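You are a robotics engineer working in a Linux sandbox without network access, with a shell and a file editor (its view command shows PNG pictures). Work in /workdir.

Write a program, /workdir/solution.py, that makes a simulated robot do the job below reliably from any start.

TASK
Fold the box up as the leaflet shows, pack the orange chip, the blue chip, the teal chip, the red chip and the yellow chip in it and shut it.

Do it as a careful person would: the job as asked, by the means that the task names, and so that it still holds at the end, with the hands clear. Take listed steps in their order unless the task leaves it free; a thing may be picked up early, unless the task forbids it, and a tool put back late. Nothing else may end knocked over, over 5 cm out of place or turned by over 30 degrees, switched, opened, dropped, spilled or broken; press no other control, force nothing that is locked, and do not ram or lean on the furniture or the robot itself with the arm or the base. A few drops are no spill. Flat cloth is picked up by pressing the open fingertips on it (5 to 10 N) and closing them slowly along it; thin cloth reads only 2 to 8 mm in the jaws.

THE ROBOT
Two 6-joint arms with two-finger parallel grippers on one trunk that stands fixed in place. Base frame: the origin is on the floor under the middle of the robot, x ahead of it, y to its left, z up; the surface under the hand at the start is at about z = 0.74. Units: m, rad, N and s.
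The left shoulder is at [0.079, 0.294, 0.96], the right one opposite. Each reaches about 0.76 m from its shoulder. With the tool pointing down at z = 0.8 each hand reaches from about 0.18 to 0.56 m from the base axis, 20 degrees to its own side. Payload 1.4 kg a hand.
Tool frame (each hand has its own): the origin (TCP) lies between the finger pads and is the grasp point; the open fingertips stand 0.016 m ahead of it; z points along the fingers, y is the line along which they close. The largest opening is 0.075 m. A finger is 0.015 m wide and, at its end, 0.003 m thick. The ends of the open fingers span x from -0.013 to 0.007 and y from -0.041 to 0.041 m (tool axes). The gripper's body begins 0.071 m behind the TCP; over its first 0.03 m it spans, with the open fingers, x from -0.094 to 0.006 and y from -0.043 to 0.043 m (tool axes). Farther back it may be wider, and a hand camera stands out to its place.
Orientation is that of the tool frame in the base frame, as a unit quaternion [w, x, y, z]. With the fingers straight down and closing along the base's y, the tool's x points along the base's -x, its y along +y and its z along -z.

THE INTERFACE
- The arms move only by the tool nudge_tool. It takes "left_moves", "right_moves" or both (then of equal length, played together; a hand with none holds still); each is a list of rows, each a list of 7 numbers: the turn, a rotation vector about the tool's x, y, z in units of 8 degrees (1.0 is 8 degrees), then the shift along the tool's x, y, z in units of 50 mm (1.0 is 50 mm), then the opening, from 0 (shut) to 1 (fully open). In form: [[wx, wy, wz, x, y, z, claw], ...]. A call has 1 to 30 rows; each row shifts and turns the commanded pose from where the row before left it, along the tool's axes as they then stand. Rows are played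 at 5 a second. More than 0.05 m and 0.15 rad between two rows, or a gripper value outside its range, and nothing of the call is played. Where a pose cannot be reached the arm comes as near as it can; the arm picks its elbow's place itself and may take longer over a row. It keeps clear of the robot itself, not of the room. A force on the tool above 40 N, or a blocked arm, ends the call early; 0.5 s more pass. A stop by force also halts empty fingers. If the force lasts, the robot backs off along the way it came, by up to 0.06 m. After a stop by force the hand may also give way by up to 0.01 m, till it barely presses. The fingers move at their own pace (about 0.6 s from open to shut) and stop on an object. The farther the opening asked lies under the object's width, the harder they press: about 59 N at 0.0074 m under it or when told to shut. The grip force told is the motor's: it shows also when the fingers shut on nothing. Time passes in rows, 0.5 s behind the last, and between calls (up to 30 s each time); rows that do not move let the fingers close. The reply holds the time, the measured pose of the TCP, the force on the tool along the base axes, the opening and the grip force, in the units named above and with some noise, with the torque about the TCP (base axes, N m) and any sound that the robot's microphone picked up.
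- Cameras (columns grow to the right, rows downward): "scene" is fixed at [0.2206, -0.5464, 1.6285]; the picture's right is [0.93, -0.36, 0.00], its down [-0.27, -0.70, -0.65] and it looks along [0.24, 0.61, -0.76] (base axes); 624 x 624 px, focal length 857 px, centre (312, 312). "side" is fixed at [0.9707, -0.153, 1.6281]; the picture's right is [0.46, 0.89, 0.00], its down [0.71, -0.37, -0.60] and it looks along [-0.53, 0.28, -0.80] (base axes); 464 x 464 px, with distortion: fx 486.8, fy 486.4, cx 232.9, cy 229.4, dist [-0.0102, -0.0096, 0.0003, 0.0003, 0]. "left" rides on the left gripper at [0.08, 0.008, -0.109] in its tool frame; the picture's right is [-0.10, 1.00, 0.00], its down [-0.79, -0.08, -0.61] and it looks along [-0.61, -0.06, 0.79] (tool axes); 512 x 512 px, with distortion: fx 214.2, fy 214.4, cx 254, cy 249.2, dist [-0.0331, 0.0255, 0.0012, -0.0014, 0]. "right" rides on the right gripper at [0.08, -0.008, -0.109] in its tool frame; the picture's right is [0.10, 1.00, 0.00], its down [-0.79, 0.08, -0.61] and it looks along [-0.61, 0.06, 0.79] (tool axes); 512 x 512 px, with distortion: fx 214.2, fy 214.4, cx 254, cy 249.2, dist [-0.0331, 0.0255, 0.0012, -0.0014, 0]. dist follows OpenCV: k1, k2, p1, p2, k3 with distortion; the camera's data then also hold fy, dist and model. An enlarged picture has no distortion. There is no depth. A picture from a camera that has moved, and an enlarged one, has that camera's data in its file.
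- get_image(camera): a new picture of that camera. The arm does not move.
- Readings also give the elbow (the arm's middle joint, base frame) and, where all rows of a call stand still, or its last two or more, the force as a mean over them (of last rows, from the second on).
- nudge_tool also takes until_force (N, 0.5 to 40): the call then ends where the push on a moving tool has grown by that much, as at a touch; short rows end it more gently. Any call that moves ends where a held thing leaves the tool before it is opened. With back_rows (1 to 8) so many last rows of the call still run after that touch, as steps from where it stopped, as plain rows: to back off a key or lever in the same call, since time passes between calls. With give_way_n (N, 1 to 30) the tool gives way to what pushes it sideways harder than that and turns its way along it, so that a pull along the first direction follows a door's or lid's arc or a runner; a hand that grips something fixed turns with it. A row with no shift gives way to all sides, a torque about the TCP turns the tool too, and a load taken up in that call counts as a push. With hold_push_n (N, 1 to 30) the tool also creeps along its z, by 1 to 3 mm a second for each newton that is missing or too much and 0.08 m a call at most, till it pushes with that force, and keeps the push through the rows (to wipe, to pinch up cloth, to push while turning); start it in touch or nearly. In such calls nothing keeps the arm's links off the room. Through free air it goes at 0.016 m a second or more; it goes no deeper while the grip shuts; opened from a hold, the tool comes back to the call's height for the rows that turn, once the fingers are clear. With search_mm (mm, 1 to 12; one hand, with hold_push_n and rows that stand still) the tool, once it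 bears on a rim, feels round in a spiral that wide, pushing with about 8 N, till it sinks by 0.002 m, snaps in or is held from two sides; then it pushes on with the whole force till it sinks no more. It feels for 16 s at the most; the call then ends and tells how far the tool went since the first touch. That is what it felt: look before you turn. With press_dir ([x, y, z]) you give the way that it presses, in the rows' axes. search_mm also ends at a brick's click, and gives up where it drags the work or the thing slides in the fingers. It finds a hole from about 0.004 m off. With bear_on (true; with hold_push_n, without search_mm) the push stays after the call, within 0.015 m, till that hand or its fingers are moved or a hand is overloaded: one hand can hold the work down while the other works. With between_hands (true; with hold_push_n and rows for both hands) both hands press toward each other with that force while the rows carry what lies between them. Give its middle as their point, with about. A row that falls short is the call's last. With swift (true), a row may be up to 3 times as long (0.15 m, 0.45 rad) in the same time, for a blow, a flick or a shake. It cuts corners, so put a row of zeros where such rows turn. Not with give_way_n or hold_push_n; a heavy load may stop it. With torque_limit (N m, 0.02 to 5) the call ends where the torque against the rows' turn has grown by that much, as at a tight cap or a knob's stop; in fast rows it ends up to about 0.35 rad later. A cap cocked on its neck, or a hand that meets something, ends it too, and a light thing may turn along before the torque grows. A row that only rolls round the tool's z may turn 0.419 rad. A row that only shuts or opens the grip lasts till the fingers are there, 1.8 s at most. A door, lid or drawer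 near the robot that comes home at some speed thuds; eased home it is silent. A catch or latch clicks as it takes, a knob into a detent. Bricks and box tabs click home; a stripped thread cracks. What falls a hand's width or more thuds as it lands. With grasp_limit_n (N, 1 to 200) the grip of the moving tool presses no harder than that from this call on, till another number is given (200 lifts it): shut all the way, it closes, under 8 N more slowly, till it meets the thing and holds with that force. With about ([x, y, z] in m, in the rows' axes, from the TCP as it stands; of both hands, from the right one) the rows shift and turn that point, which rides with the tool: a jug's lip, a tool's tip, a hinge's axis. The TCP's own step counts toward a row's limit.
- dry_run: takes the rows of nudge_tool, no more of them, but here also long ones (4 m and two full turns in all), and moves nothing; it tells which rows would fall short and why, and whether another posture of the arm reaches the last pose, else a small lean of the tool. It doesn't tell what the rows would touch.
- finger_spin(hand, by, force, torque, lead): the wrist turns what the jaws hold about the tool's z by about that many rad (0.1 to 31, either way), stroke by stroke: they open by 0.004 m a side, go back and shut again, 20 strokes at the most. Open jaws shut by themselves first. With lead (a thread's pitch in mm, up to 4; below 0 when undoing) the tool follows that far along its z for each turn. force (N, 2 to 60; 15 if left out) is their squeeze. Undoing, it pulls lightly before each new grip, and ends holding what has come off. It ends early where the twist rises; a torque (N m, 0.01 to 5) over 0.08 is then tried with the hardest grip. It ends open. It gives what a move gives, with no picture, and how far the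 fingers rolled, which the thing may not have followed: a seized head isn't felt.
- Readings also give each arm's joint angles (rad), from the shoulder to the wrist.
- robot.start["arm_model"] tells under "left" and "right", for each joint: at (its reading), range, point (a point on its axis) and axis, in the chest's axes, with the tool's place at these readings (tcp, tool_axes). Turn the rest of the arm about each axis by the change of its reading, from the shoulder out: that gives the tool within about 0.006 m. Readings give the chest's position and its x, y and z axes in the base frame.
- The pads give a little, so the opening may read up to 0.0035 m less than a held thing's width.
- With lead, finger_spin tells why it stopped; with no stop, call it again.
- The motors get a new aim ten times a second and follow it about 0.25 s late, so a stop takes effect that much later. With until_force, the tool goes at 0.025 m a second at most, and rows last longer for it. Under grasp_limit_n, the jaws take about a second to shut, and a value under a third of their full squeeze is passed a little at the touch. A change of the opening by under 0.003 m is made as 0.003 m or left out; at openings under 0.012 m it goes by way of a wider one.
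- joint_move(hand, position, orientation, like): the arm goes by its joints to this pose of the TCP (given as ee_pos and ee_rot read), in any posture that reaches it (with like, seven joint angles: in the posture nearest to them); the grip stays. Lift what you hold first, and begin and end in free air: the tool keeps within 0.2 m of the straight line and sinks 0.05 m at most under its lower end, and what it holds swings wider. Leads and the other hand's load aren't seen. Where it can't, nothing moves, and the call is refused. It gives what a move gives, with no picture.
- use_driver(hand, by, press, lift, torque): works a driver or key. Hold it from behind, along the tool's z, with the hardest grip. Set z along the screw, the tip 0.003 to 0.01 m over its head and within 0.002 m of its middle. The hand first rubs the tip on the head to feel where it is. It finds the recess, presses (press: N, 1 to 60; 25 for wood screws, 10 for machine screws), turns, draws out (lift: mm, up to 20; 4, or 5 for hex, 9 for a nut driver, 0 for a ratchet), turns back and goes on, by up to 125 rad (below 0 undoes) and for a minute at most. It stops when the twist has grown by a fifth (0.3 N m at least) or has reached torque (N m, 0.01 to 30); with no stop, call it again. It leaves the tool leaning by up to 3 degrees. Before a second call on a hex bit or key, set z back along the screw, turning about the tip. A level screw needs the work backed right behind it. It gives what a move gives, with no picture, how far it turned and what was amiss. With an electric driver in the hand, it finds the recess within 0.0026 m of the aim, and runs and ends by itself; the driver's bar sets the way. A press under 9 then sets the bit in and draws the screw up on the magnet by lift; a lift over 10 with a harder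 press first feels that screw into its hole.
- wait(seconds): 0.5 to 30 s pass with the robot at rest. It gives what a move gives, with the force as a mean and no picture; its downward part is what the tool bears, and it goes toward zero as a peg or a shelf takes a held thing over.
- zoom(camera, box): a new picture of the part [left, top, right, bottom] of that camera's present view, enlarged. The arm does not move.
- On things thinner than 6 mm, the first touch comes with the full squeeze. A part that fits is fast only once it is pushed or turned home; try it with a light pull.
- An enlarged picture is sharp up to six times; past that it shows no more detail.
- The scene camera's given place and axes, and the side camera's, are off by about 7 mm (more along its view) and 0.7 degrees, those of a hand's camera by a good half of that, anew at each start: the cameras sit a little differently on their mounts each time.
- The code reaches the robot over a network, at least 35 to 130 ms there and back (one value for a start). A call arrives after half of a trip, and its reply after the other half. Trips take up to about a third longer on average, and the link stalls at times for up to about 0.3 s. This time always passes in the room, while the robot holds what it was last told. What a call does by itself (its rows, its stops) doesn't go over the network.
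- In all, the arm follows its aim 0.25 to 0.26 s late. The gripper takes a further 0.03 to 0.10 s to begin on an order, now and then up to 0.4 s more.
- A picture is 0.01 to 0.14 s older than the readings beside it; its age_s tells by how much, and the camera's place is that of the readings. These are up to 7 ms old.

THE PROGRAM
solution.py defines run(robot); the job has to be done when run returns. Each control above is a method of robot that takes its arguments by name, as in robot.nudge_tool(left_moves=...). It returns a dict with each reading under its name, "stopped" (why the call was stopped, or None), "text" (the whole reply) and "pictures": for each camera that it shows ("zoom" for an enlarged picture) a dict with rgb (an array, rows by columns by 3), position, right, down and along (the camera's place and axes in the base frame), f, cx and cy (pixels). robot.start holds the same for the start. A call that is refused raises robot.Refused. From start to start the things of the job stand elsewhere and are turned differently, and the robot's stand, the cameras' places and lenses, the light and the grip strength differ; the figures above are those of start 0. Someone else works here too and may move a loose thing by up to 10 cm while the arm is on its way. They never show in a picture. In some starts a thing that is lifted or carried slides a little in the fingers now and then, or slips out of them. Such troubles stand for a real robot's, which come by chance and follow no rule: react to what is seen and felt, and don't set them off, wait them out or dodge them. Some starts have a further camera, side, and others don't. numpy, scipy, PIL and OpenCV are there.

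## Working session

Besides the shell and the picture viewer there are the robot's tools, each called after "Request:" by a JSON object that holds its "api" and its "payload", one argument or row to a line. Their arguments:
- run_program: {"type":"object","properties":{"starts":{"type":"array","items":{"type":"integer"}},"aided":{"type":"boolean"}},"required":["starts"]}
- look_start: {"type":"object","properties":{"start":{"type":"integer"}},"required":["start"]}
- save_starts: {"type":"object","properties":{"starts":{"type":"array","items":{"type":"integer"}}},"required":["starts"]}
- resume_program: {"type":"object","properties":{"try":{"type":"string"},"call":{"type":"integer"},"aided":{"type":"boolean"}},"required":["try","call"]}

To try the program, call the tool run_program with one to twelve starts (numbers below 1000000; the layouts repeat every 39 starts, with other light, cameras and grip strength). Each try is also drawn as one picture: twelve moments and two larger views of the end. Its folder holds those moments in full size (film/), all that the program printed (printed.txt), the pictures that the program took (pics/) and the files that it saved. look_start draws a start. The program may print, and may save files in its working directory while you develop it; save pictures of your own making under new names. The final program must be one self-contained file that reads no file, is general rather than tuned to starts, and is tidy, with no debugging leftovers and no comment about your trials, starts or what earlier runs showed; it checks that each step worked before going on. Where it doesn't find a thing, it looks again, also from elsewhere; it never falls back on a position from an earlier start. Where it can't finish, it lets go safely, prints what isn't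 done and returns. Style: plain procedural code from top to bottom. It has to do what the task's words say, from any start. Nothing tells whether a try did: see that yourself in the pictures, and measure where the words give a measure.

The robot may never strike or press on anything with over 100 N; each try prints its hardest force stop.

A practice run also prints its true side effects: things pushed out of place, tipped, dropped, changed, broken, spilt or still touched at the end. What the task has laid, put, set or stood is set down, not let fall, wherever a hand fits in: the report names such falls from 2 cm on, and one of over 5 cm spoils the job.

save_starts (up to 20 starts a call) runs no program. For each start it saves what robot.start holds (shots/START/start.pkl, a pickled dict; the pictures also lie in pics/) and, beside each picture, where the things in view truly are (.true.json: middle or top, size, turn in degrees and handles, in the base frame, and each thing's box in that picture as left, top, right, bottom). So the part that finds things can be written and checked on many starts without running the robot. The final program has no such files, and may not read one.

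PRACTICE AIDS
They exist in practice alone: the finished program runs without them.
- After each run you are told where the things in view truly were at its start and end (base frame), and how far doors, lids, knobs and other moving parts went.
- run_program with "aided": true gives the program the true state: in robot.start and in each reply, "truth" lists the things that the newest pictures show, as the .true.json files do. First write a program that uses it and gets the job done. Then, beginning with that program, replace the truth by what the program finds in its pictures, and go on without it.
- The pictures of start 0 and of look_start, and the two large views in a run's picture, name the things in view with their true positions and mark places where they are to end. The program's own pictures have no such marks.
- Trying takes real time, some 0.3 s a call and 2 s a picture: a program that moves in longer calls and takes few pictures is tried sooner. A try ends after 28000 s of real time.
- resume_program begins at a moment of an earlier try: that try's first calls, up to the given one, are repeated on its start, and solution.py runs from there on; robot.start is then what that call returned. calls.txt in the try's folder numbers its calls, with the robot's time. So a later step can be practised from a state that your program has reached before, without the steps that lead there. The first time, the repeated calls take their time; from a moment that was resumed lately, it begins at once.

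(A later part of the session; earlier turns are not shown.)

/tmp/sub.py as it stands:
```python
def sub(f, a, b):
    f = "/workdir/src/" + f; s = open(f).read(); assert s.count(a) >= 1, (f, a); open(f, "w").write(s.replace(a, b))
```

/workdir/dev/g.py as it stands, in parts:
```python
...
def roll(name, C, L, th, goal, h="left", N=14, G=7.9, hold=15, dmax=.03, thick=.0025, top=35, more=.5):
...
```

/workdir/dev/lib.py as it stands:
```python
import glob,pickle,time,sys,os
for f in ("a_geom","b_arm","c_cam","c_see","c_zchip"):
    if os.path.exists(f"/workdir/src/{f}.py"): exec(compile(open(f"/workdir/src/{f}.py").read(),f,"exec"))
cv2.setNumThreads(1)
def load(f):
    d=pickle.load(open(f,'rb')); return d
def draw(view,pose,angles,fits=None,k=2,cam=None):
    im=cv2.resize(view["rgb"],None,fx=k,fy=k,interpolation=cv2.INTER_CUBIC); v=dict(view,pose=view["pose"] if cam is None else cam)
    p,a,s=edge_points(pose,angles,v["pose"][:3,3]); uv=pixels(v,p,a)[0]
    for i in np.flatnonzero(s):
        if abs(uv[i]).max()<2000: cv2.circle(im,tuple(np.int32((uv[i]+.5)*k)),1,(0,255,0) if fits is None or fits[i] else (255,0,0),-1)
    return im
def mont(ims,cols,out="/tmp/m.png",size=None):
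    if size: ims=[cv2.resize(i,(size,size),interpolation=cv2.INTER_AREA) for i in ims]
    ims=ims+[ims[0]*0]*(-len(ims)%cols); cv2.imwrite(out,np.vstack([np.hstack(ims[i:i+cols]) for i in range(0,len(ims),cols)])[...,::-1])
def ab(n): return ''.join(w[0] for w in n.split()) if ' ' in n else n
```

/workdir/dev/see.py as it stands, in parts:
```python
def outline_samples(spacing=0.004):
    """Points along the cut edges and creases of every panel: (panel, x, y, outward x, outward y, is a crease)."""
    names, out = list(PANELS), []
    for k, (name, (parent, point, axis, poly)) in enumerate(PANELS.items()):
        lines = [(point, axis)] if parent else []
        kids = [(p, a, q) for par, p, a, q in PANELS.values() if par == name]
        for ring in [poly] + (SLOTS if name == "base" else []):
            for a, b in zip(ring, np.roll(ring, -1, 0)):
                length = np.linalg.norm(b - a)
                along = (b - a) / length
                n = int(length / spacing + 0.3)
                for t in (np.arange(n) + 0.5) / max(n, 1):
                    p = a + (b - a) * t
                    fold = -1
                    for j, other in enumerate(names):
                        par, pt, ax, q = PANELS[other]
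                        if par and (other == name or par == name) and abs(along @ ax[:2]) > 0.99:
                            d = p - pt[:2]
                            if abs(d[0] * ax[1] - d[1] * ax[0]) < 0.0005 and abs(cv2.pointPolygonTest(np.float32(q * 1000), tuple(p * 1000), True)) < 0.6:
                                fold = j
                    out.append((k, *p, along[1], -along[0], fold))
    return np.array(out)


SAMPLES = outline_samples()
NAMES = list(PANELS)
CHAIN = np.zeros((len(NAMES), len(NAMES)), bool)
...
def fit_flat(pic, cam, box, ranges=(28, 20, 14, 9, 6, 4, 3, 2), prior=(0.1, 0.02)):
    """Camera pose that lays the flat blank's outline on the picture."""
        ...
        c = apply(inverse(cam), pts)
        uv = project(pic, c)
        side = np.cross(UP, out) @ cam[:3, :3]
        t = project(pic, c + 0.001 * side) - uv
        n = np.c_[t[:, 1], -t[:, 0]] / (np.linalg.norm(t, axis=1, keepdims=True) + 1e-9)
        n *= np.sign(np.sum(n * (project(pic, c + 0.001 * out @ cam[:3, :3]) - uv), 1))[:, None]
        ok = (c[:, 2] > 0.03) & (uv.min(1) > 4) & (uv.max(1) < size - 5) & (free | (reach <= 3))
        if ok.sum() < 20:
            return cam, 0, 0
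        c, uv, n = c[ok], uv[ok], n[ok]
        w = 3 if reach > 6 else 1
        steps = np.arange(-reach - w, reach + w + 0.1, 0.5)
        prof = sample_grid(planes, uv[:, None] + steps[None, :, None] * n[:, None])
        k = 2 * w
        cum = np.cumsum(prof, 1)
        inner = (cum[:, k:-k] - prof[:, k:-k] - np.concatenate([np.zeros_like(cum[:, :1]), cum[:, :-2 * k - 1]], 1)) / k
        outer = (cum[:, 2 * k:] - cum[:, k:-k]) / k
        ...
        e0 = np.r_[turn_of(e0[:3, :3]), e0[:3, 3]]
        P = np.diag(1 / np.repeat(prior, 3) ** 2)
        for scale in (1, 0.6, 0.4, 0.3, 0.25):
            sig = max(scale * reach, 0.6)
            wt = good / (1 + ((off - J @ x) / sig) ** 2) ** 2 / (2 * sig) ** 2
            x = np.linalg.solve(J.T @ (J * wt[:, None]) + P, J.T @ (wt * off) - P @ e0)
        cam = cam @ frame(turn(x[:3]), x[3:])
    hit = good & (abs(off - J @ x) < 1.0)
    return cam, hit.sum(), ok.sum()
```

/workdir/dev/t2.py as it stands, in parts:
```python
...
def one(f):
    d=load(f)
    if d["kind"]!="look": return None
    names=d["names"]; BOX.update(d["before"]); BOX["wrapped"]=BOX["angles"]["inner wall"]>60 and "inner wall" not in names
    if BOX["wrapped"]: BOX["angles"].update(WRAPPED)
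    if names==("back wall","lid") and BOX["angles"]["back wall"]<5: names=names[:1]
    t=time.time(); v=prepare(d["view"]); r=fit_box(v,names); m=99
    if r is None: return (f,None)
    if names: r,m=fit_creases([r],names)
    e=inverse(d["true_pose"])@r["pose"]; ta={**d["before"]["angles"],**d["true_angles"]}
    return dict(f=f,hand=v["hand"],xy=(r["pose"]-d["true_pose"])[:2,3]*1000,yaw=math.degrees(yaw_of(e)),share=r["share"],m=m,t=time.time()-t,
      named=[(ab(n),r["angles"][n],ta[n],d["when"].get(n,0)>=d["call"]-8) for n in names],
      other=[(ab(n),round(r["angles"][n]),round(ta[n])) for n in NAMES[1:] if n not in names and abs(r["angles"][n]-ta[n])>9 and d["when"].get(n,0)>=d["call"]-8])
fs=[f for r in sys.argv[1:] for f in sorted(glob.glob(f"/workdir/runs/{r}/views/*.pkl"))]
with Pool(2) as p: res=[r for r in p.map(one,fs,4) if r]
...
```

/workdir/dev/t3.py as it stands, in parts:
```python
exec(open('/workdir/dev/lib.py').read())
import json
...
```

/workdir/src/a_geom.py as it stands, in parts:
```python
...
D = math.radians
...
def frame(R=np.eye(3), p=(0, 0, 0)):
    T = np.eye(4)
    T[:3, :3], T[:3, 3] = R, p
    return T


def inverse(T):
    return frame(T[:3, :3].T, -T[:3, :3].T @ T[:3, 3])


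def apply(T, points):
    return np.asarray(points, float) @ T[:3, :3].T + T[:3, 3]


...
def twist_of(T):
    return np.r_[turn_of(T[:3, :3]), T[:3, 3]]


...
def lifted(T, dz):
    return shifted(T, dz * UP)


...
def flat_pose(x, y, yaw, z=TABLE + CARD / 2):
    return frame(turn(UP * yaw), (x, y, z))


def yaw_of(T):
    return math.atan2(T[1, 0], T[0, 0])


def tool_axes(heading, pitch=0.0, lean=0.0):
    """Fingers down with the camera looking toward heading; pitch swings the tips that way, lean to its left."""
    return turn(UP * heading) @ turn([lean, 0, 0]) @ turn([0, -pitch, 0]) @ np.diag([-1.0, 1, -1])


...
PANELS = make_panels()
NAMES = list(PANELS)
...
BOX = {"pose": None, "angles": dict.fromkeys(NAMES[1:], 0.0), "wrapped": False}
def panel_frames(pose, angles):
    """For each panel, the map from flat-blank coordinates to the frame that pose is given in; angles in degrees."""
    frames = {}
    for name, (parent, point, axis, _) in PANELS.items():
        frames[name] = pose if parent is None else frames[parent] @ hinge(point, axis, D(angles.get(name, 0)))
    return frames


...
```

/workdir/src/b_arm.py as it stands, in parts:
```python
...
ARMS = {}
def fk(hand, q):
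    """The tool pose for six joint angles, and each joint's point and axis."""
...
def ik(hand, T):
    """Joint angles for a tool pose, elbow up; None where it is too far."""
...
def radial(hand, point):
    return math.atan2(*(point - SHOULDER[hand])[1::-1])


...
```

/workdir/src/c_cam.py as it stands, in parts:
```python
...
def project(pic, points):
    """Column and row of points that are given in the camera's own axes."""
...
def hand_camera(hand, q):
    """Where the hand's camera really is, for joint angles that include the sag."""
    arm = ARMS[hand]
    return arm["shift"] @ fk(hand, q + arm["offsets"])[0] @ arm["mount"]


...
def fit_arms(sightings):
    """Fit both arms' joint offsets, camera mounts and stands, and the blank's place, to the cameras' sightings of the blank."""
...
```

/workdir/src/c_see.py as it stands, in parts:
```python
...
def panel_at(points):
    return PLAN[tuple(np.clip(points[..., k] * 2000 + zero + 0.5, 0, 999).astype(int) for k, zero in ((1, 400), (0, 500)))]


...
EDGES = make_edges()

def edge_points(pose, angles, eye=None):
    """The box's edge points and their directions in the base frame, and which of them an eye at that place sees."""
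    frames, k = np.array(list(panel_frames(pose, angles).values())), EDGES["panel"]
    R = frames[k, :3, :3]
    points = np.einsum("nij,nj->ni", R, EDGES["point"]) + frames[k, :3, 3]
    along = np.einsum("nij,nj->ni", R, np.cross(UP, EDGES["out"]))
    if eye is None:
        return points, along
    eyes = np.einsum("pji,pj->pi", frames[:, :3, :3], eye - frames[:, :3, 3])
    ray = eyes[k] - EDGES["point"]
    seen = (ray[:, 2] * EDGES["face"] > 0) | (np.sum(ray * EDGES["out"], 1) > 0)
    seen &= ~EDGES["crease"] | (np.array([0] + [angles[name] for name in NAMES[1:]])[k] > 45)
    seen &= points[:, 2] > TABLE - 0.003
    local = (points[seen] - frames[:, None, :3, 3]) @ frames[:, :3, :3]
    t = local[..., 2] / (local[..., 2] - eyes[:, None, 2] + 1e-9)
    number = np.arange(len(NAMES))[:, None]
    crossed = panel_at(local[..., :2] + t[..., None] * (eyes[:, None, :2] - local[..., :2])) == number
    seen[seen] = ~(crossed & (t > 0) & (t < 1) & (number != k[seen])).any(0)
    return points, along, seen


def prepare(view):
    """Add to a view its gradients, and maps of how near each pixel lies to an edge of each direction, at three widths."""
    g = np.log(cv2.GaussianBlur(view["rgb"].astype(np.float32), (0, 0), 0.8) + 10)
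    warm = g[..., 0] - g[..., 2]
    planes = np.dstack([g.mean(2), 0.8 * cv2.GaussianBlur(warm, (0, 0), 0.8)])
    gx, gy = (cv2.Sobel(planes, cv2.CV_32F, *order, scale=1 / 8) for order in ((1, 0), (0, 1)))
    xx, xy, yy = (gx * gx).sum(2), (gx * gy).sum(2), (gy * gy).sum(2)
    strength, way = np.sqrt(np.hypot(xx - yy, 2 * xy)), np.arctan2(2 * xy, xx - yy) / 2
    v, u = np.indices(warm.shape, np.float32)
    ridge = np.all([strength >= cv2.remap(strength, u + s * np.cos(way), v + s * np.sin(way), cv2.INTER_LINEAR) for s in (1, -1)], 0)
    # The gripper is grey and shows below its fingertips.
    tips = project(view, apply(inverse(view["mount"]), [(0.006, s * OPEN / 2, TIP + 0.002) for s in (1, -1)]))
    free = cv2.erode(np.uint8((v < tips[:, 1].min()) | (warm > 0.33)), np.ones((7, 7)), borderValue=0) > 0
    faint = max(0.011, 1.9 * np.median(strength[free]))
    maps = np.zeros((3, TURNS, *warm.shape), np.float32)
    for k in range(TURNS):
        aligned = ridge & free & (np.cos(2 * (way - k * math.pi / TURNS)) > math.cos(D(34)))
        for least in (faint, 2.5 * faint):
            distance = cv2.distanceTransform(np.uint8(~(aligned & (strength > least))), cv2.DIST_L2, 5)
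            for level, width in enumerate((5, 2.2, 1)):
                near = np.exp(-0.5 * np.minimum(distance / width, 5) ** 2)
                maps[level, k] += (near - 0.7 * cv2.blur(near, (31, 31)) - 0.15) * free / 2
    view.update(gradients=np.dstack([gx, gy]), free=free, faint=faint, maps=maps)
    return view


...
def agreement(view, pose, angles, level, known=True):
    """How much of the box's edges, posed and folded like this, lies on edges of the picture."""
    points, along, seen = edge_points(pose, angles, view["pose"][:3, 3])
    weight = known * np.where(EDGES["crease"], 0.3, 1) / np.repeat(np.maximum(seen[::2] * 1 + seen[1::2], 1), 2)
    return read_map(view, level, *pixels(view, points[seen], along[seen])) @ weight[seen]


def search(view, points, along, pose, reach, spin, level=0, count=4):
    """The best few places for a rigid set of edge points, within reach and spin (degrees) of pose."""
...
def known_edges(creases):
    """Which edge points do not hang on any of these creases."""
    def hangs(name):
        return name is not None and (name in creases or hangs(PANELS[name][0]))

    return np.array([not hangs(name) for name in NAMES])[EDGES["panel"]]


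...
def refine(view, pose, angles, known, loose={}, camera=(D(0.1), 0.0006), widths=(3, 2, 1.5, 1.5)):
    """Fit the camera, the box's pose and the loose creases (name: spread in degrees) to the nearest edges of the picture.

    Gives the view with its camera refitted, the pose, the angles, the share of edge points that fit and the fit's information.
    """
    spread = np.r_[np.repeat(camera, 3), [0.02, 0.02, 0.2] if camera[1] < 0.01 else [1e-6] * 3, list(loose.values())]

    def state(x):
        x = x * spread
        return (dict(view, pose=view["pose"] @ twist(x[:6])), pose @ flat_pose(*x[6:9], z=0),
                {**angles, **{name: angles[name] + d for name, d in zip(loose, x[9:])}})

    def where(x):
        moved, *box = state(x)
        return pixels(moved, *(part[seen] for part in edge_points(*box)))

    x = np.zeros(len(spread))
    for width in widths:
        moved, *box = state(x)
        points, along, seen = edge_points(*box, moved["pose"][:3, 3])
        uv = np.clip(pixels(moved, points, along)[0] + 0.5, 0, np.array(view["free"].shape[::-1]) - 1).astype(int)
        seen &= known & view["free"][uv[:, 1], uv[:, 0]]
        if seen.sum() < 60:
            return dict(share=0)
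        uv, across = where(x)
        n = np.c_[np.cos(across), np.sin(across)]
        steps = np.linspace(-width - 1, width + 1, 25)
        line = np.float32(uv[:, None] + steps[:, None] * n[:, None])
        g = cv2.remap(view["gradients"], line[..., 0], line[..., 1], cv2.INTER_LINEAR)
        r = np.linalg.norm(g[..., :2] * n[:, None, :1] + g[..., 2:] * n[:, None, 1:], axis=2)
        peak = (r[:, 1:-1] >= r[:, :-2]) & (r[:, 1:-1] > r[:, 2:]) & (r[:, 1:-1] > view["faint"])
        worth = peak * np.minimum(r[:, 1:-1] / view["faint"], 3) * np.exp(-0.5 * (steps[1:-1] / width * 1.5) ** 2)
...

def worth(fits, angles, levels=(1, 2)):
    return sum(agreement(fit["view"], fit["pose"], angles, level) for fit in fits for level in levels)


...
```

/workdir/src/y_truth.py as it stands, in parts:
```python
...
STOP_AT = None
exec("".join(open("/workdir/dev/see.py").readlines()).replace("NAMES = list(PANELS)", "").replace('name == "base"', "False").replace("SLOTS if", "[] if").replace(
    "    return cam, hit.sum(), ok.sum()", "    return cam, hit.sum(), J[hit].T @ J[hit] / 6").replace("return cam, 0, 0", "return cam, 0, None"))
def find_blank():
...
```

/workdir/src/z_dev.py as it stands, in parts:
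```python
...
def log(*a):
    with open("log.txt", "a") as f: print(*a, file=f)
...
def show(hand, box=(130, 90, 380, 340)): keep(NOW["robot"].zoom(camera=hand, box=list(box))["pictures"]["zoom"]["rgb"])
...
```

View /tmp/m.png

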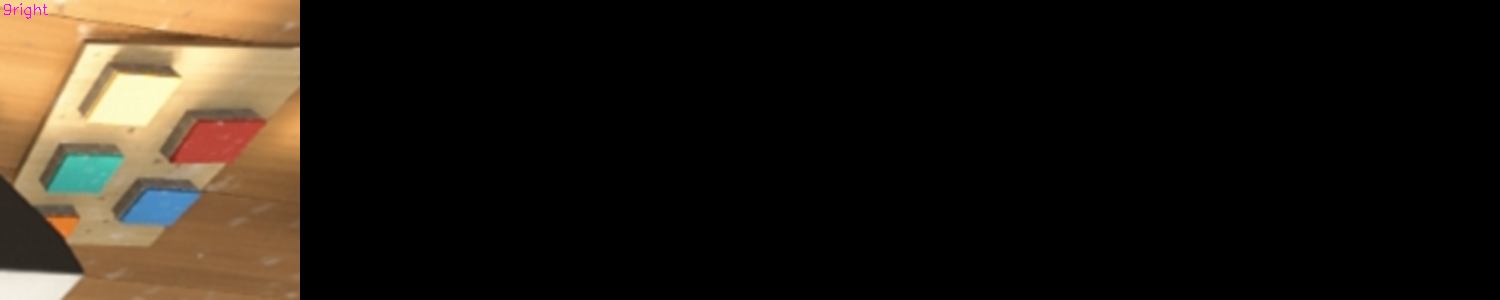

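```bash
cd /workdir/src; python3 - <<'P'
exec(open('/tmp/sub.py').read())
sub('c_see.py','''    local = (points[seen] - frames[:, None, :3, 3]) @ frames[:, :3, :3]
    t = local[..., 2] / (local[..., 2] - eyes[:, None, 2] + 1e-9)
    number = np.arange(len(NAMES))[:, None]
    crossed = panel_at(local[..., :2] + t[..., None] * (eyes[:, None, :2] - local[..., :2])) == number
    seen[seen] = ~(crossed & (t > 0) & (t < 1) & (number != k[seen])).any(0)
    return''','''    seen[seen] = ~hidden(points[seen], eye, frames, k[seen])
    return''')
sub('c_see.py','''    eyes = np.einsum("pji,pj->pi", frames[:, :3, :3], eye - frames[:, :3, 3])
    ray = eyes[k] - EDGES["point"]
''','''    ray = np.einsum("nji,nj->ni", R, eye - points)
''')
sub('c_see.py','''def edge_points(''','''def hidden(points, eye, frames, own=-1):
    """Which points the box's panels, other than their own, hide from the eye."""
    local, eyes = ((p - frames[:, None, :3, 3]) @ frames[:, :3, :3] for p in (points, eye))
    t = local[..., 2] / (local[..., 2] - eyes[..., 2] + 1e-9)
    number = np.arange(len(NAMES))[:, None]
    crossed = panel_at(local[..., :2] + t[..., None] * (eyes - local)[..., :2]) == number
    return (crossed & (t > 0) & (t < 1) & (number != own)).any(0)


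def edge_points(''')
P
cat > c_zchip.py <<'P'
# ---------------------------------------------------------------- seeing the chips

CHIP_WIDTH, CHIP_HEIGHT = 0.05, 0.016
BOARD_HALF, BOARD_HEIGHT = np.array([0.09, 0.13]), 0.009
HUES = {"red": 4, "orange": 25, "yellow": 44, "teal": 173, "blue": 207}


def colour_numbers(rgb):
    """For each pixel the place in HUES of its colour, or -1. Bright light bleaches orange and yellow toward higher hues."""
    hue, saturation, _ = cv2.split(cv2.cvtColor(rgb / 255, cv2.COLOR_RGB2HSV))
    hue = hue - 28 * (0.8 - saturation) * ((hue > 16) & (hue < 90))
    off = abs((hue[..., None] - np.float32(list(HUES.values())) + 180) % 360 - 180)
    return np.where((off.min(2) < 20) & (saturation > 0.15), off.argmin(2), -1)


def squares(view, plane, reach, yaws, step):
    """For each colour, the worth and the pose of the square on this plane that looks most like a chip's top."""
    n, half = round((reach + CHIP_WIDTH) / step), round(CHIP_WIDTH / 2 / step)
    grid = np.dstack([*np.meshgrid(*[np.arange(-n, n + 1) * step] * 2), np.zeros((2 * n + 1,) * 2)])
    uv = np.float32(project(view, apply(inverse(view["pose"]) @ plane, grid)))
    frames = np.array(list(panel_frames(BOX["pose"], BOX["angles"]).values()))
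    shown = ~hidden(apply(plane, grid).reshape(-1, 3), view["pose"][:3, 3], frames).reshape(grid.shape[:2])
    shown = shown * cv2.remap(np.float32(view["free"]), uv, None, cv2.INTER_NEAREST)
    rgb = cv2.remap(cv2.GaussianBlur(np.float32(view["rgb"]), (0, 0), 0.8), uv, None, cv2.INTER_LINEAR)
    top = np.float32(np.dstack([rgb * shown[..., None], shown]))
    edge, length = max(1, round(0.002 / step)), half // 3 * 2 + 1

    def mean(picture, size):
        total = cv2.blur(picture, size)
        rgb = total[..., :3] / (total[..., 3:] + 1e-6)
        return rgb, np.log(abs(rgb) + 10) @ np.float32([[0.15, 1.3, 0], [0.15, -1.3, 1], [0.15, 0, -1]]), total[..., 3]

    best = {}
    for yaw in yaws:
        picture = cv2.warpAffine(top, cv2.getRotationMatrix2D((n, n), math.degrees(yaw), 1), top.shape[:2])
        rgb, middle, filled = mean(picture, (2 * (half - edge) + 1,) * 2)
        total = count = 0
        for axis in (0, 1):
            _, strip, whole = mean(picture, (length, edge)[::1 - 2 * axis] if edge % 2 else (length, edge + 1)[::1 - 2 * axis])
            for side in (1, -1):
                def at(values, inset, along):
                    return np.roll(values, (side * (half - inset), along), (axis, 1 - axis))

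                for along in (-half * 3 // 5, 0, half * 3 // 5):
                    inner, good = at(strip, edge, along), np.minimum(at(whole, edge, along), at(whole, -edge, along)) > 0.9
                    contrast, uneven = (np.linalg.norm(inner - other, axis=2) for other in (at(strip, -edge, along), middle))
                    total, count = total + good * (np.sqrt(np.minimum(contrast, 0.6)) - 1.5 * np.minimum(uneven, 0.6)), count + good
        worth, numbers = np.where(filled > 0.45, total / (0.7 * count + 3.6), -1), colour_numbers(rgb)
        for k, colour in enumerate(HUES):
            own = np.where(numbers == k, worth, -1)
            v, u = np.unravel_index(own.argmax(), own.shape)
            if own[v, u] > best.get(colour, (0,))[0]:
                best[colour] = (own[v, u], plane @ flat_pose(0, 0, yaw, 0) @ frame(p=grid[v, u]))
    return best
P
cat > ../dev/t4.py <<'P'
exec(open('/workdir/dev/lib.py').read())
from multiprocessing import Pool
def one(f):
    d=load(f); v=d["view"]
    if v["hand"]!="right" or not (d["kind"] in("chip","board") or d["kind"]=="look" and not d["names"]): return []
    T={t["name"].split()[0]:t for t in d["truth"] if t["name"].endswith(" chip")}; BOX.update(pose=d["true_pose"],angles={**d["before"]["angles"],**d["true_angles"]}); prepare(v); t0=time.time()
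    if d["kind"]=="board": plane,reach=flat_pose(.42,-.08,0,.765),.26
    elif d["kind"]=="chip":
        c=T[d["colour"]]["centre"]; plane,reach=flat_pose(c[0]+.01,c[1]-.01,0,c[2]+.008),.08
    else: plane,reach=lifted(d["true_pose"],.0175),.075
    r=squares(v,plane,reach,np.radians(np.arange(0,90,6)),.002); out=[]
    for c in HUES:
        w,p=r.get(c,(0,np.eye(4))); t=T.get(c); e=np.full(3,999.)
        there=t is not None and abs(np.array(t["centre"][:2])-plane[:2,3]).max()<reach+.01
        if t is not None and np.linalg.norm(p[:2,3]-t["centre"][:2])<.015:
            w2,p=squares(v,p,.004,np.radians(np.arange(-5,5.1,1)),.001).get(c,(0,p)); e=np.r_[(p[:2,3]-t["centre"][:2])*1000,(math.degrees(yaw_of(p))-t["yaw"]+45)%90-45]
        out.append((f[14:-4].replace("views/",""),d["kind"],c,there and (d["kind"]!="chip" or c==d["colour"]),w,e,time.time()-t0))
    return out
fs=[f for r in sys.argv[1:] for f in sorted(glob.glob(f"/workdir/runs/{r}/views/*.pkl"))]
with Pool(2) as p: res=sum(p.map(one,fs,4),[])
for kind in ("board","chip","look"):
    R=[r for r in res if r[1]==kind]; good=[r for r in R if r[3] and r[5][0]<900]
    print(kind,"time",round(np.mean([r[6] for r in R]),2),"found",len(good),"worth",np.percentile([r[4] for r in good],[0,5,50]).round(2),"err",np.percentile(np.abs([r[5] for r in good]),[50,95],axis=0).round(1).tolist())
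    print("  low",[(r[0],r[2],round(r[4],2)) for r in sorted(good,key=lambda r:r[4])[:4]])
    print("  missed",[(r[0],r[2],round(r[4],2)) for r in R if r[3] and r[5][0]>900][:8])
    print("  false",[(r[0],r[2],round(r[4],2)) for r in sorted((r for r in R if r[5][0]>900),key=lambda r:-r[4])[:6]])
P
cd ../runs; export OMP_NUM_THREADS=1; time python3 ../dev/t4.py '0[789]*'
```

```text
board time 1.51 found 44 worth [0.26 0.36 0.51] err [[1.5, 3.4, 1.0], [3.4, 6.9, 2.0]]
  low [('079_start9/0857', 'blue', np.float64(0.26)), ('094_start17/0099', 'yellow', np.float64(0.32)), ('079_start9/0857', 'yellow', np.float64(0.36)), ('094_start6/0099', 'yellow', np.float64(0.36))]
  missed [('088_start23/0099', 'blue', 0)]
  false [('088_start23/0099', 'blue', 0)]
chip time 0.32 found 35 worth [0.32 0.43 0.67] err [[2.0, 2.1, 1.0], [6.1, 4.3, 3.2]]
  low [('079_start9/0903', 'blue', np.float64(0.32)), ('094_start9/0736', 'blue', np.float64(0.41)), ('079_start9/1009', 'yellow', np.float64(0.44)), ('094_start9/0806', 'yellow', np.float64(0.46))]
  missed []
  false [('094_start17/0797', 'orange', np.float64(0.42)), ('094_start17/0748', 'orange', np.float64(0.4)), ('094_start29/0733', 'orange', np.float64(0.36)), ('094_start29/0783', 'orange', np.float64(0.35)), ('094_start9/0785', 'orange', np.float64(0.34)), ('088_start29/0963', 'orange', np.float64(0.34))]
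look time 0.31 found 93 worth [0.14 0.38 0.51] err [[1.1, 1.0, 0.0], [3.8, 2.5, 2.0]]
  low [('094_start29/0822', 'teal', np.float64(0.14)), ('094_start29/0801', 'teal', np.float64(0.15)), ('094_start17/0787', 'orange', np.float64(0.36)), ('094_start17/0836', 'orange', np.float64(0.37))]
  missed [('094_start29/0801', 'red', np.float64(0.45)), ('094_start29/0801', 'orange', np.float64(0.28)), ('094_start29/0822', 'red', np.float64(0.46)), ('094_start29/0822', 'orange', np.float64(0.33))]
  false [('094_start29/0822', 'red', np.float64(0.46)), ('094_start29/0801', 'red', np.float64(0.45)), ('094_start29/0822', 'orange', np.float64(0.33)), ('094_start6/0723', 'red', np.float64(0.29)), ('094_start6/0794', 'red', np.float64(0.29)), ('094_start6/0744', 'red', np.float64(0.28))]
real	0m31.776s
user	0m58.615s
sys	0m1.446s
```

```bash
cd /workdir/runs; cat > ../dev/t5.py <<'P'
exec(open('/workdir/dev/lib.py').read())
ims=[]
for a in sys.argv[1:]:
    run,n=a.split("/"); d=load(f"/workdir/runs/{run}/views/{n}.pkl"); v=prepare(d["view"]); BOX.update(pose=d["true_pose"],angles={**d["before"]["angles"],**d["true_angles"]})
    T={t["name"].split()[0]:t for t in d["truth"] if t["name"].endswith(" chip")}
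    if d["kind"]=="board": plane,reach=flat_pose(.42,-.08,0,.765),.26
    elif d["kind"]=="chip": c=T[d["colour"]]["centre"]; plane,reach=flat_pose(c[0]+.01,c[1]-.01,0,c[2]+.008),.08
    else: plane,reach=lifted(d["true_pose"],.0175),.075
    im=v["rgb"].copy()
    for c,(w,p) in squares(v,plane,reach,np.radians(np.arange(0,90,6)),.002).items():
        uv=np.int32(project(v,apply(inverse(v["pose"])@p,np.array([(1,1,0),(1,-1,0),(-1,-1,0),(-1,1,0)])*.025))); cv2.polylines(im,[uv],True,(255,0,255),1); cv2.putText(im,f"{c[0]}{w:.2f}",tuple(uv.mean(0).astype(int)-(20,0)),0,.5,(0,0,0),1)
    ims.append(im)
mont(ims,3,size=500)
P
python3 ../dev/t5.py 094_start17/0797 094_start29/0733 094_start6/0723 088_start23/0099 079_start9/0903 079_start9/0857
```

```text
(no output)
```

View /tmp/m.png

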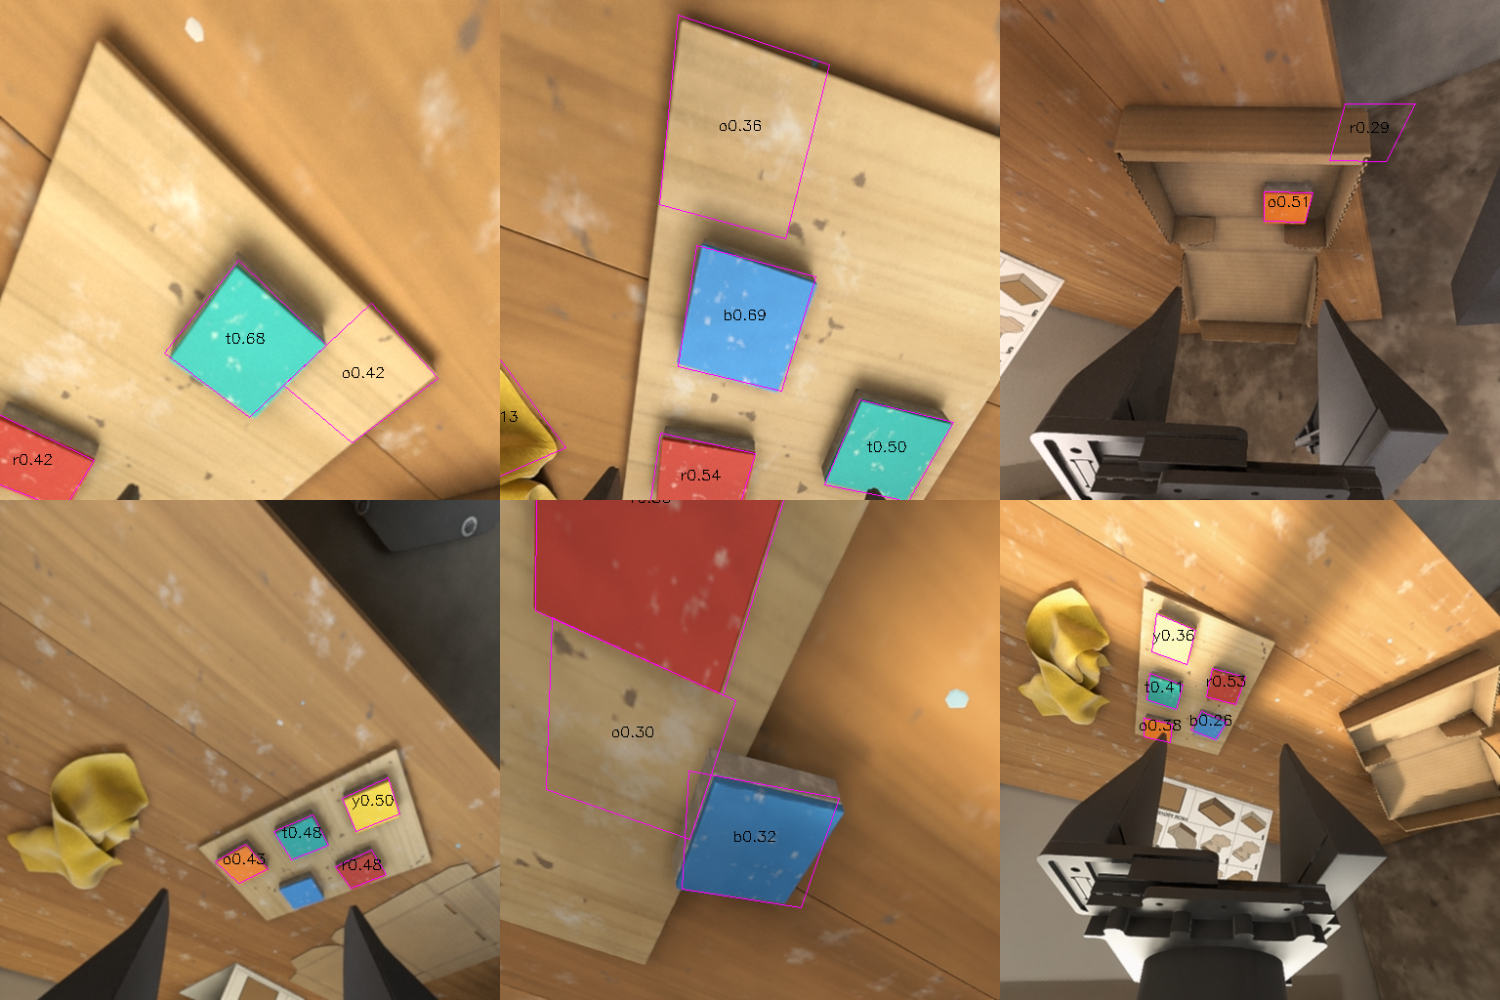

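```bash
cd /workdir/src; python3 - <<'P'
exec(open('/tmp/sub.py').read())
sub('c_see.py','(warm > 0.33))','(warm > 0.33) | (warm < -0.55))')
sub('c_zchip.py','''    hue, saturation, _ = cv2''','''    hue, saturation, value = cv2''')
sub('c_zchip.py','''    return np.where((off.min(2) < 20) & (saturation > 0.15), off.argmin(2), -1)''','''    nearest = off.argmin(2)
    least = np.where(value > 0.93, np.take((0.3, 0.38, 0.1, 0.2, 0.2), nearest), np.take((0.4, 0.54, 0.42, 0.3, 0.3), nearest))
    return np.where((off.min(2) < 20) & (saturation > least), nearest, -1)''')
sub('c_see.py','''def worth(fits''','''def fit_blank(view, pose, reach, spin):
    """Fit the camera, which may be degrees off, to the flat blank somewhere near pose; None if the blank does not show."""
    flat, known = dict.fromkeys(NAMES[1:], 0), known_edges([])
    points, along, seen = edge_points(pose, flat, view["pose"][:3, 3])
    use = np.flatnonzero(seen & (EDGES["face"] > 0))[::3]
    fits = [refine(view, place, flat, known, camera=(0.07, 0.02), widths=(12, 9, 6, 4))
            for place in search(view, points[use], along[use], pose, reach, spin, count=4 if spin < 90 else 12)]
    fit = max(fits, key=lambda fit: agreement(fit["view"], fit["pose"], flat, 1))
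    fit = refine(fit["view"], fit["pose"], flat, known, camera=(0.03, 0.01))
    return fit if fit["share"] > 0.55 and agreement(fit["view"], fit["pose"], flat, 1) > 60 else None


def worth(fits''')
sub('c_see.py','''            return dict(share=0)''','''            return dict(view=view, pose=pose, angles=angles, share=0)''')
P
cat > ../dev/t6.py <<'P'
exec(open('/workdir/dev/lib.py').read())
exec("".join(open("/workdir/dev/see.py").readlines()).replace("NAMES = list(PANELS)", "").replace('name == "base"', "False").replace("SLOTS if", "[] if").replace(
    "    return cam, hit.sum(), ok.sum()", "    return cam, hit.sum(), J[hit].T @ J[hit] / 6").replace("return cam, 0, 0", "return cam, 0, None"))
from multiprocessing import Pool
def one(run):
    ds=[d for d in map(load,sorted(glob.glob(run+"/views/*.pkl"))[:34]) if d["kind"]=="cal"]; rng=np.random.default_rng(1); S={"old":[],"new":[]}; out=[run[14:]]; P=ds[0]["true_pose"]; sh=[]; t=0
    for d in ds:
        v=d["view"]; h=v["hand"]
        if h not in ARMS or ARMS[h]["run"]!=run: ARMS[h]=dict(told_mount=v["mount"],run=run)
        k = 214 / v["f"]; small = dict(v, rgb=cv2.resize(v["rgb"], None, fx=k, fy=k, interpolation=cv2.INTER_AREA), f=214, cx=v["cx"] * k, cy=v["cy"] * k)
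        cam, hit, info = fit_flat(small, v["pose"], P); cam, hit, info = fit_flat(v, cam, P, (5, 3, 2)); res={"old":(inverse(P)@cam,info+np.eye(6)) if hit>110 else None}
        t0=time.time(); f=fit_blank(prepare(v),P@flat_pose(*rng.normal(0,.012,2),rng.normal(0,.04),0),.07,12); t+=time.time()-t0
        res["new"]=f and (inverse(f["pose"])@f["view"]["pose"],f["information"][:6,:6]); sh.append(round(f["share"]*100) if f else 0)
        for k,r in res.items():
            if r: S[k].append((h,v["joints"],r[0],np.linalg.cholesky(np.linalg.inv(np.linalg.inv(r[1])+np.diag(np.repeat([D(0.12), 0.0006], 3) ** 2))).T))
    out.append(f"t {t/len(ds):.2f} share {sorted(sh)[:6]} {np.median(sh)}")
    for k,s in S.items():
        BOX["pose"]=P; e=fit_arms(s); raw=np.array([twist_of(inverse(BOX["pose"]@seen)@hand_camera(h,q)) for h,q,seen,_ in s])
        tips={h:[(inverse(BOX["pose"])@ARMS[h]["shift"]@fk(h,ik(h,T)+ARMS[h]["offsets"])[0])[:3,3]-(inverse(P)@T)[:3,3] for T in [frame(tool_axes(radial(h,np.array([.37,y,0])),p),(.37,y,.77))]][0] for h,y,p in(("left",.3,0),("right",.18,.6))}
        out.append(f"\n  {k} n={len(s)} e med {np.median(e):.1f} max {e.max():.0f} rot {np.degrees(np.median(abs(raw[:,:3]))):.2f} mm {np.median(abs(raw[:,3:]))*1000:.1f} box {(BOX['pose']-P)[:2,3].round(4)*1000} {math.degrees(yaw_of(inverse(P)@BOX['pose'])):.1f} tips {(tips['left']*1000).round(1)} {(tips['right']*1000).round(1)}")
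    return " ".join(out)
with Pool(2) as p: print("\n".join(p.map(one,[r for a in sys.argv[1:] for r in sorted(glob.glob("/workdir/runs/"+a))])))
P
cd ../runs; export OMP_NUM_THREADS=1; time python3 ../dev/t6.py '094*' '088*'; python3 ../dev/t4.py '0[789]*' | cut -c1-330
```

```text
094_start17 t 0.46 share [0, 0, 76, 76, 80, 82] 87.0 
  old n=30 e med 1.6 max 62 rot 0.10 mm 0.5 box [5.8 1.8] 0.7 tips [0.2 4.7 2.3] [-10.4   8.   13.9] 
  new n=28 e med 2.1 max 5 rot 0.11 mm 0.5 box [6.3 2.2] 0.6 tips [0.  4.6 2.6] [-10.3   7.4  14.1]
094_start29 t 0.39 share [79, 82, 84, 86, 87, 88] 91.5 
  old n=30 e med 2.0 max 4 rot 0.12 mm 0.6 box [ 6.5 -5.5] -0.7 tips [-3.6  0.3  2.9] [-7.  -5.   2.6] 
  new n=30 e med 2.2 max 5 rot 0.12 mm 0.7 box [ 6.7 -5.6] -0.7 tips [-3.5  0.1  2.7] [-7.1 -4.9  3.3]
094_start6 t 0.37 share [85, 87, 89, 89, 89, 90] 93.0 
  old n=30 e med 2.3 max 4 rot 0.10 mm 0.5 box [-7.6 -0.6] 0.2 tips [3.8 3.4 3.8] [ 4.3 -0.1 -1.6] 
  new n=30 e med 2.4 max 4 rot 0.11 mm 0.5 box [-7.  -0.3] 0.2 tips [3.5 3.2 3.8] [ 4.  -0.7 -1.3]
094_start9 t 0.42 share [80, 80, 80, 83, 83, 85] 88.5 
  old n=30 e med 2.3 max 5 rot 0.11 mm 0.7 box [-3.4  1.2] 0.4 tips [ 5.  -2.3  3.3] [6.4 5.8 6.6] 
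  new n=30 e med 2.6 max 6 rot 0.11 mm 0.8 box [-2.9  2.1] 0.4 tips [ 4.8 -2.8  3.5] [5.9 5.2 7.1]
088_start0 t 0.38 share [72, 80, 81, 84, 85, 85] 90.0 
  old n=30 e med 1.9 max 4 rot 0.10 mm 0.8 box [10.2  0.1] 0.2 tips [-1.3 -3.4  1.1] [ 2.7 -6.7  4.1] 
  new n=30 e med 2.1 max 10 rot 0.10 mm 0.8 box [10.3  0.3] 0.2 tips [-1.1 -3.2  1.2] [ 2.3 -6.8  4. ]
088_start23 t 0.46 share [65, 83, 84, 84, 85, 85] 89.5 
  old n=30 e med 1.7 max 4 rot 0.10 mm 0.5 box [-1.7 -0.8] -0.2 tips [1.3 5.4 3.9] [3.2 5.  3.4] 
  new n=30 e med 2.1 max 7 rot 0.12 mm 0.6 box [-1.  -0.4] -0.1 tips [1.5 5.1 3.7] [3.5 4.7 3.2]
088_start29 t 0.36 share [74, 83, 86, 86, 88, 88] 92.0 
  old n=30 e med 1.9 max 4 rot 0.11 mm 0.6 box [ 6.1 -5.2] -0.7 tips [-3.7  0.6  3.1] [-6.9 -4.8  3.5] 
  new n=30 e med 2.2 max 4 rot 0.11 mm 0.7 box [ 6.2 -5.5] -0.7 tips [-3.7  0.6  2.9] [-7.1 -4.7  4. ]
088_start38 t 0.43 share [72, 79, 81, 85, 86, 86] 90.0 
  old n=30 e med 1.9 max 3 rot 0.07 mm 0.6 box [-1.7  0.4] 0.4 tips [-4.   3.8  3. ] [-5.   4.4  7. ] 
  new n=30 e med 2.5 max 5 rot 0.10 mm 0.6 box [-1.7  0.4] 0.5 tips [-4.3  4.1  3.4] [-4.8  4.1  7.2]
board time 1.38 found 45 worth [0.15 0.33 0.51] err [[1.5, 2.9, 1.0], [3.9, 6.9, 2.0]]
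  low [('088_start23/0099', 'blue', np.float64(0.15)), ('079_start9/0857', 'blue', np.float64(0.28)), ('094_start17/0099', 'yellow', np.float64(0.32)), ('079_start9/0857', 'yellow', np.float64(0.36))]
  missed []
  false []
chip time 0.34 found 35 worth [0.32 0.43 0.67] err [[2.0, 2.1, 1.0], [6.1, 4.3, 3.2]]
  low [('079_start9/0903', 'blue', np.float64(0.32)), ('094_start9/0736', 'blue', np.float64(0.41)), ('079_start9/1009', 'yellow', np.float64(0.44)), ('094_start9/0806', 'yellow', np.float64(0.46))]
  missed []
  false [('094_start17/0797', 'orange', np.float64(0.42)), ('094_start29/0783', 'orange', np.float64(0.29)), ('094_start29/0762', 'orange', np.float64(0.29)), ('094_start17/0748', 'orange', np.float64(0.29)), ('094_start9/0736', 'orange', np.float64(0.29)), ('079_start9/0881', 'orange', np.float64(0.28))]
look time 0.31 found 91 worth [0.14 0.38 0.51] err [[1.1, 1.2, 0.0], [3.8, 2.5, 2.0]]
  low [('094_start29/0822', 'teal', np.float64(0.14)), ('094_start29/0801', 'teal', np.float64(0.15)), ('094_start17/0787', 'orange', np.float64(0.36)), ('094_start17/0836', 'orange', np.float64(0.37))]
  missed [('079_start9/0935', 'orange', np.float64(0.24)), ('094_start29/0801', 'red', np.float64(0.45)), ('094_start29/0801', 'orange', np.float64(0.2)), ('094_start29/0822', 'red', np.float64(0.46)), ('094_start29/0822', 'orange', np.float64(0.19)), ('094_start9/0733', 'orange', np.float64(0.33))]
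  false [('094_start29/0822', 'red', np.float64(0.46)), ('094_start29/0801', 'red', np.float64(0.45)), ('094_start9/0733', 'orange', np.float64(0.33)), ('094_start9/0712', 'orange', np.float64(0.28)), ('094_start6/0702', 'orange', np.float64(0.28)), ('079_start9/0935', 'orange', np.float64(0.24))]
real	1m15.480s
user	2m14.001s
sys	0m6.567s
```

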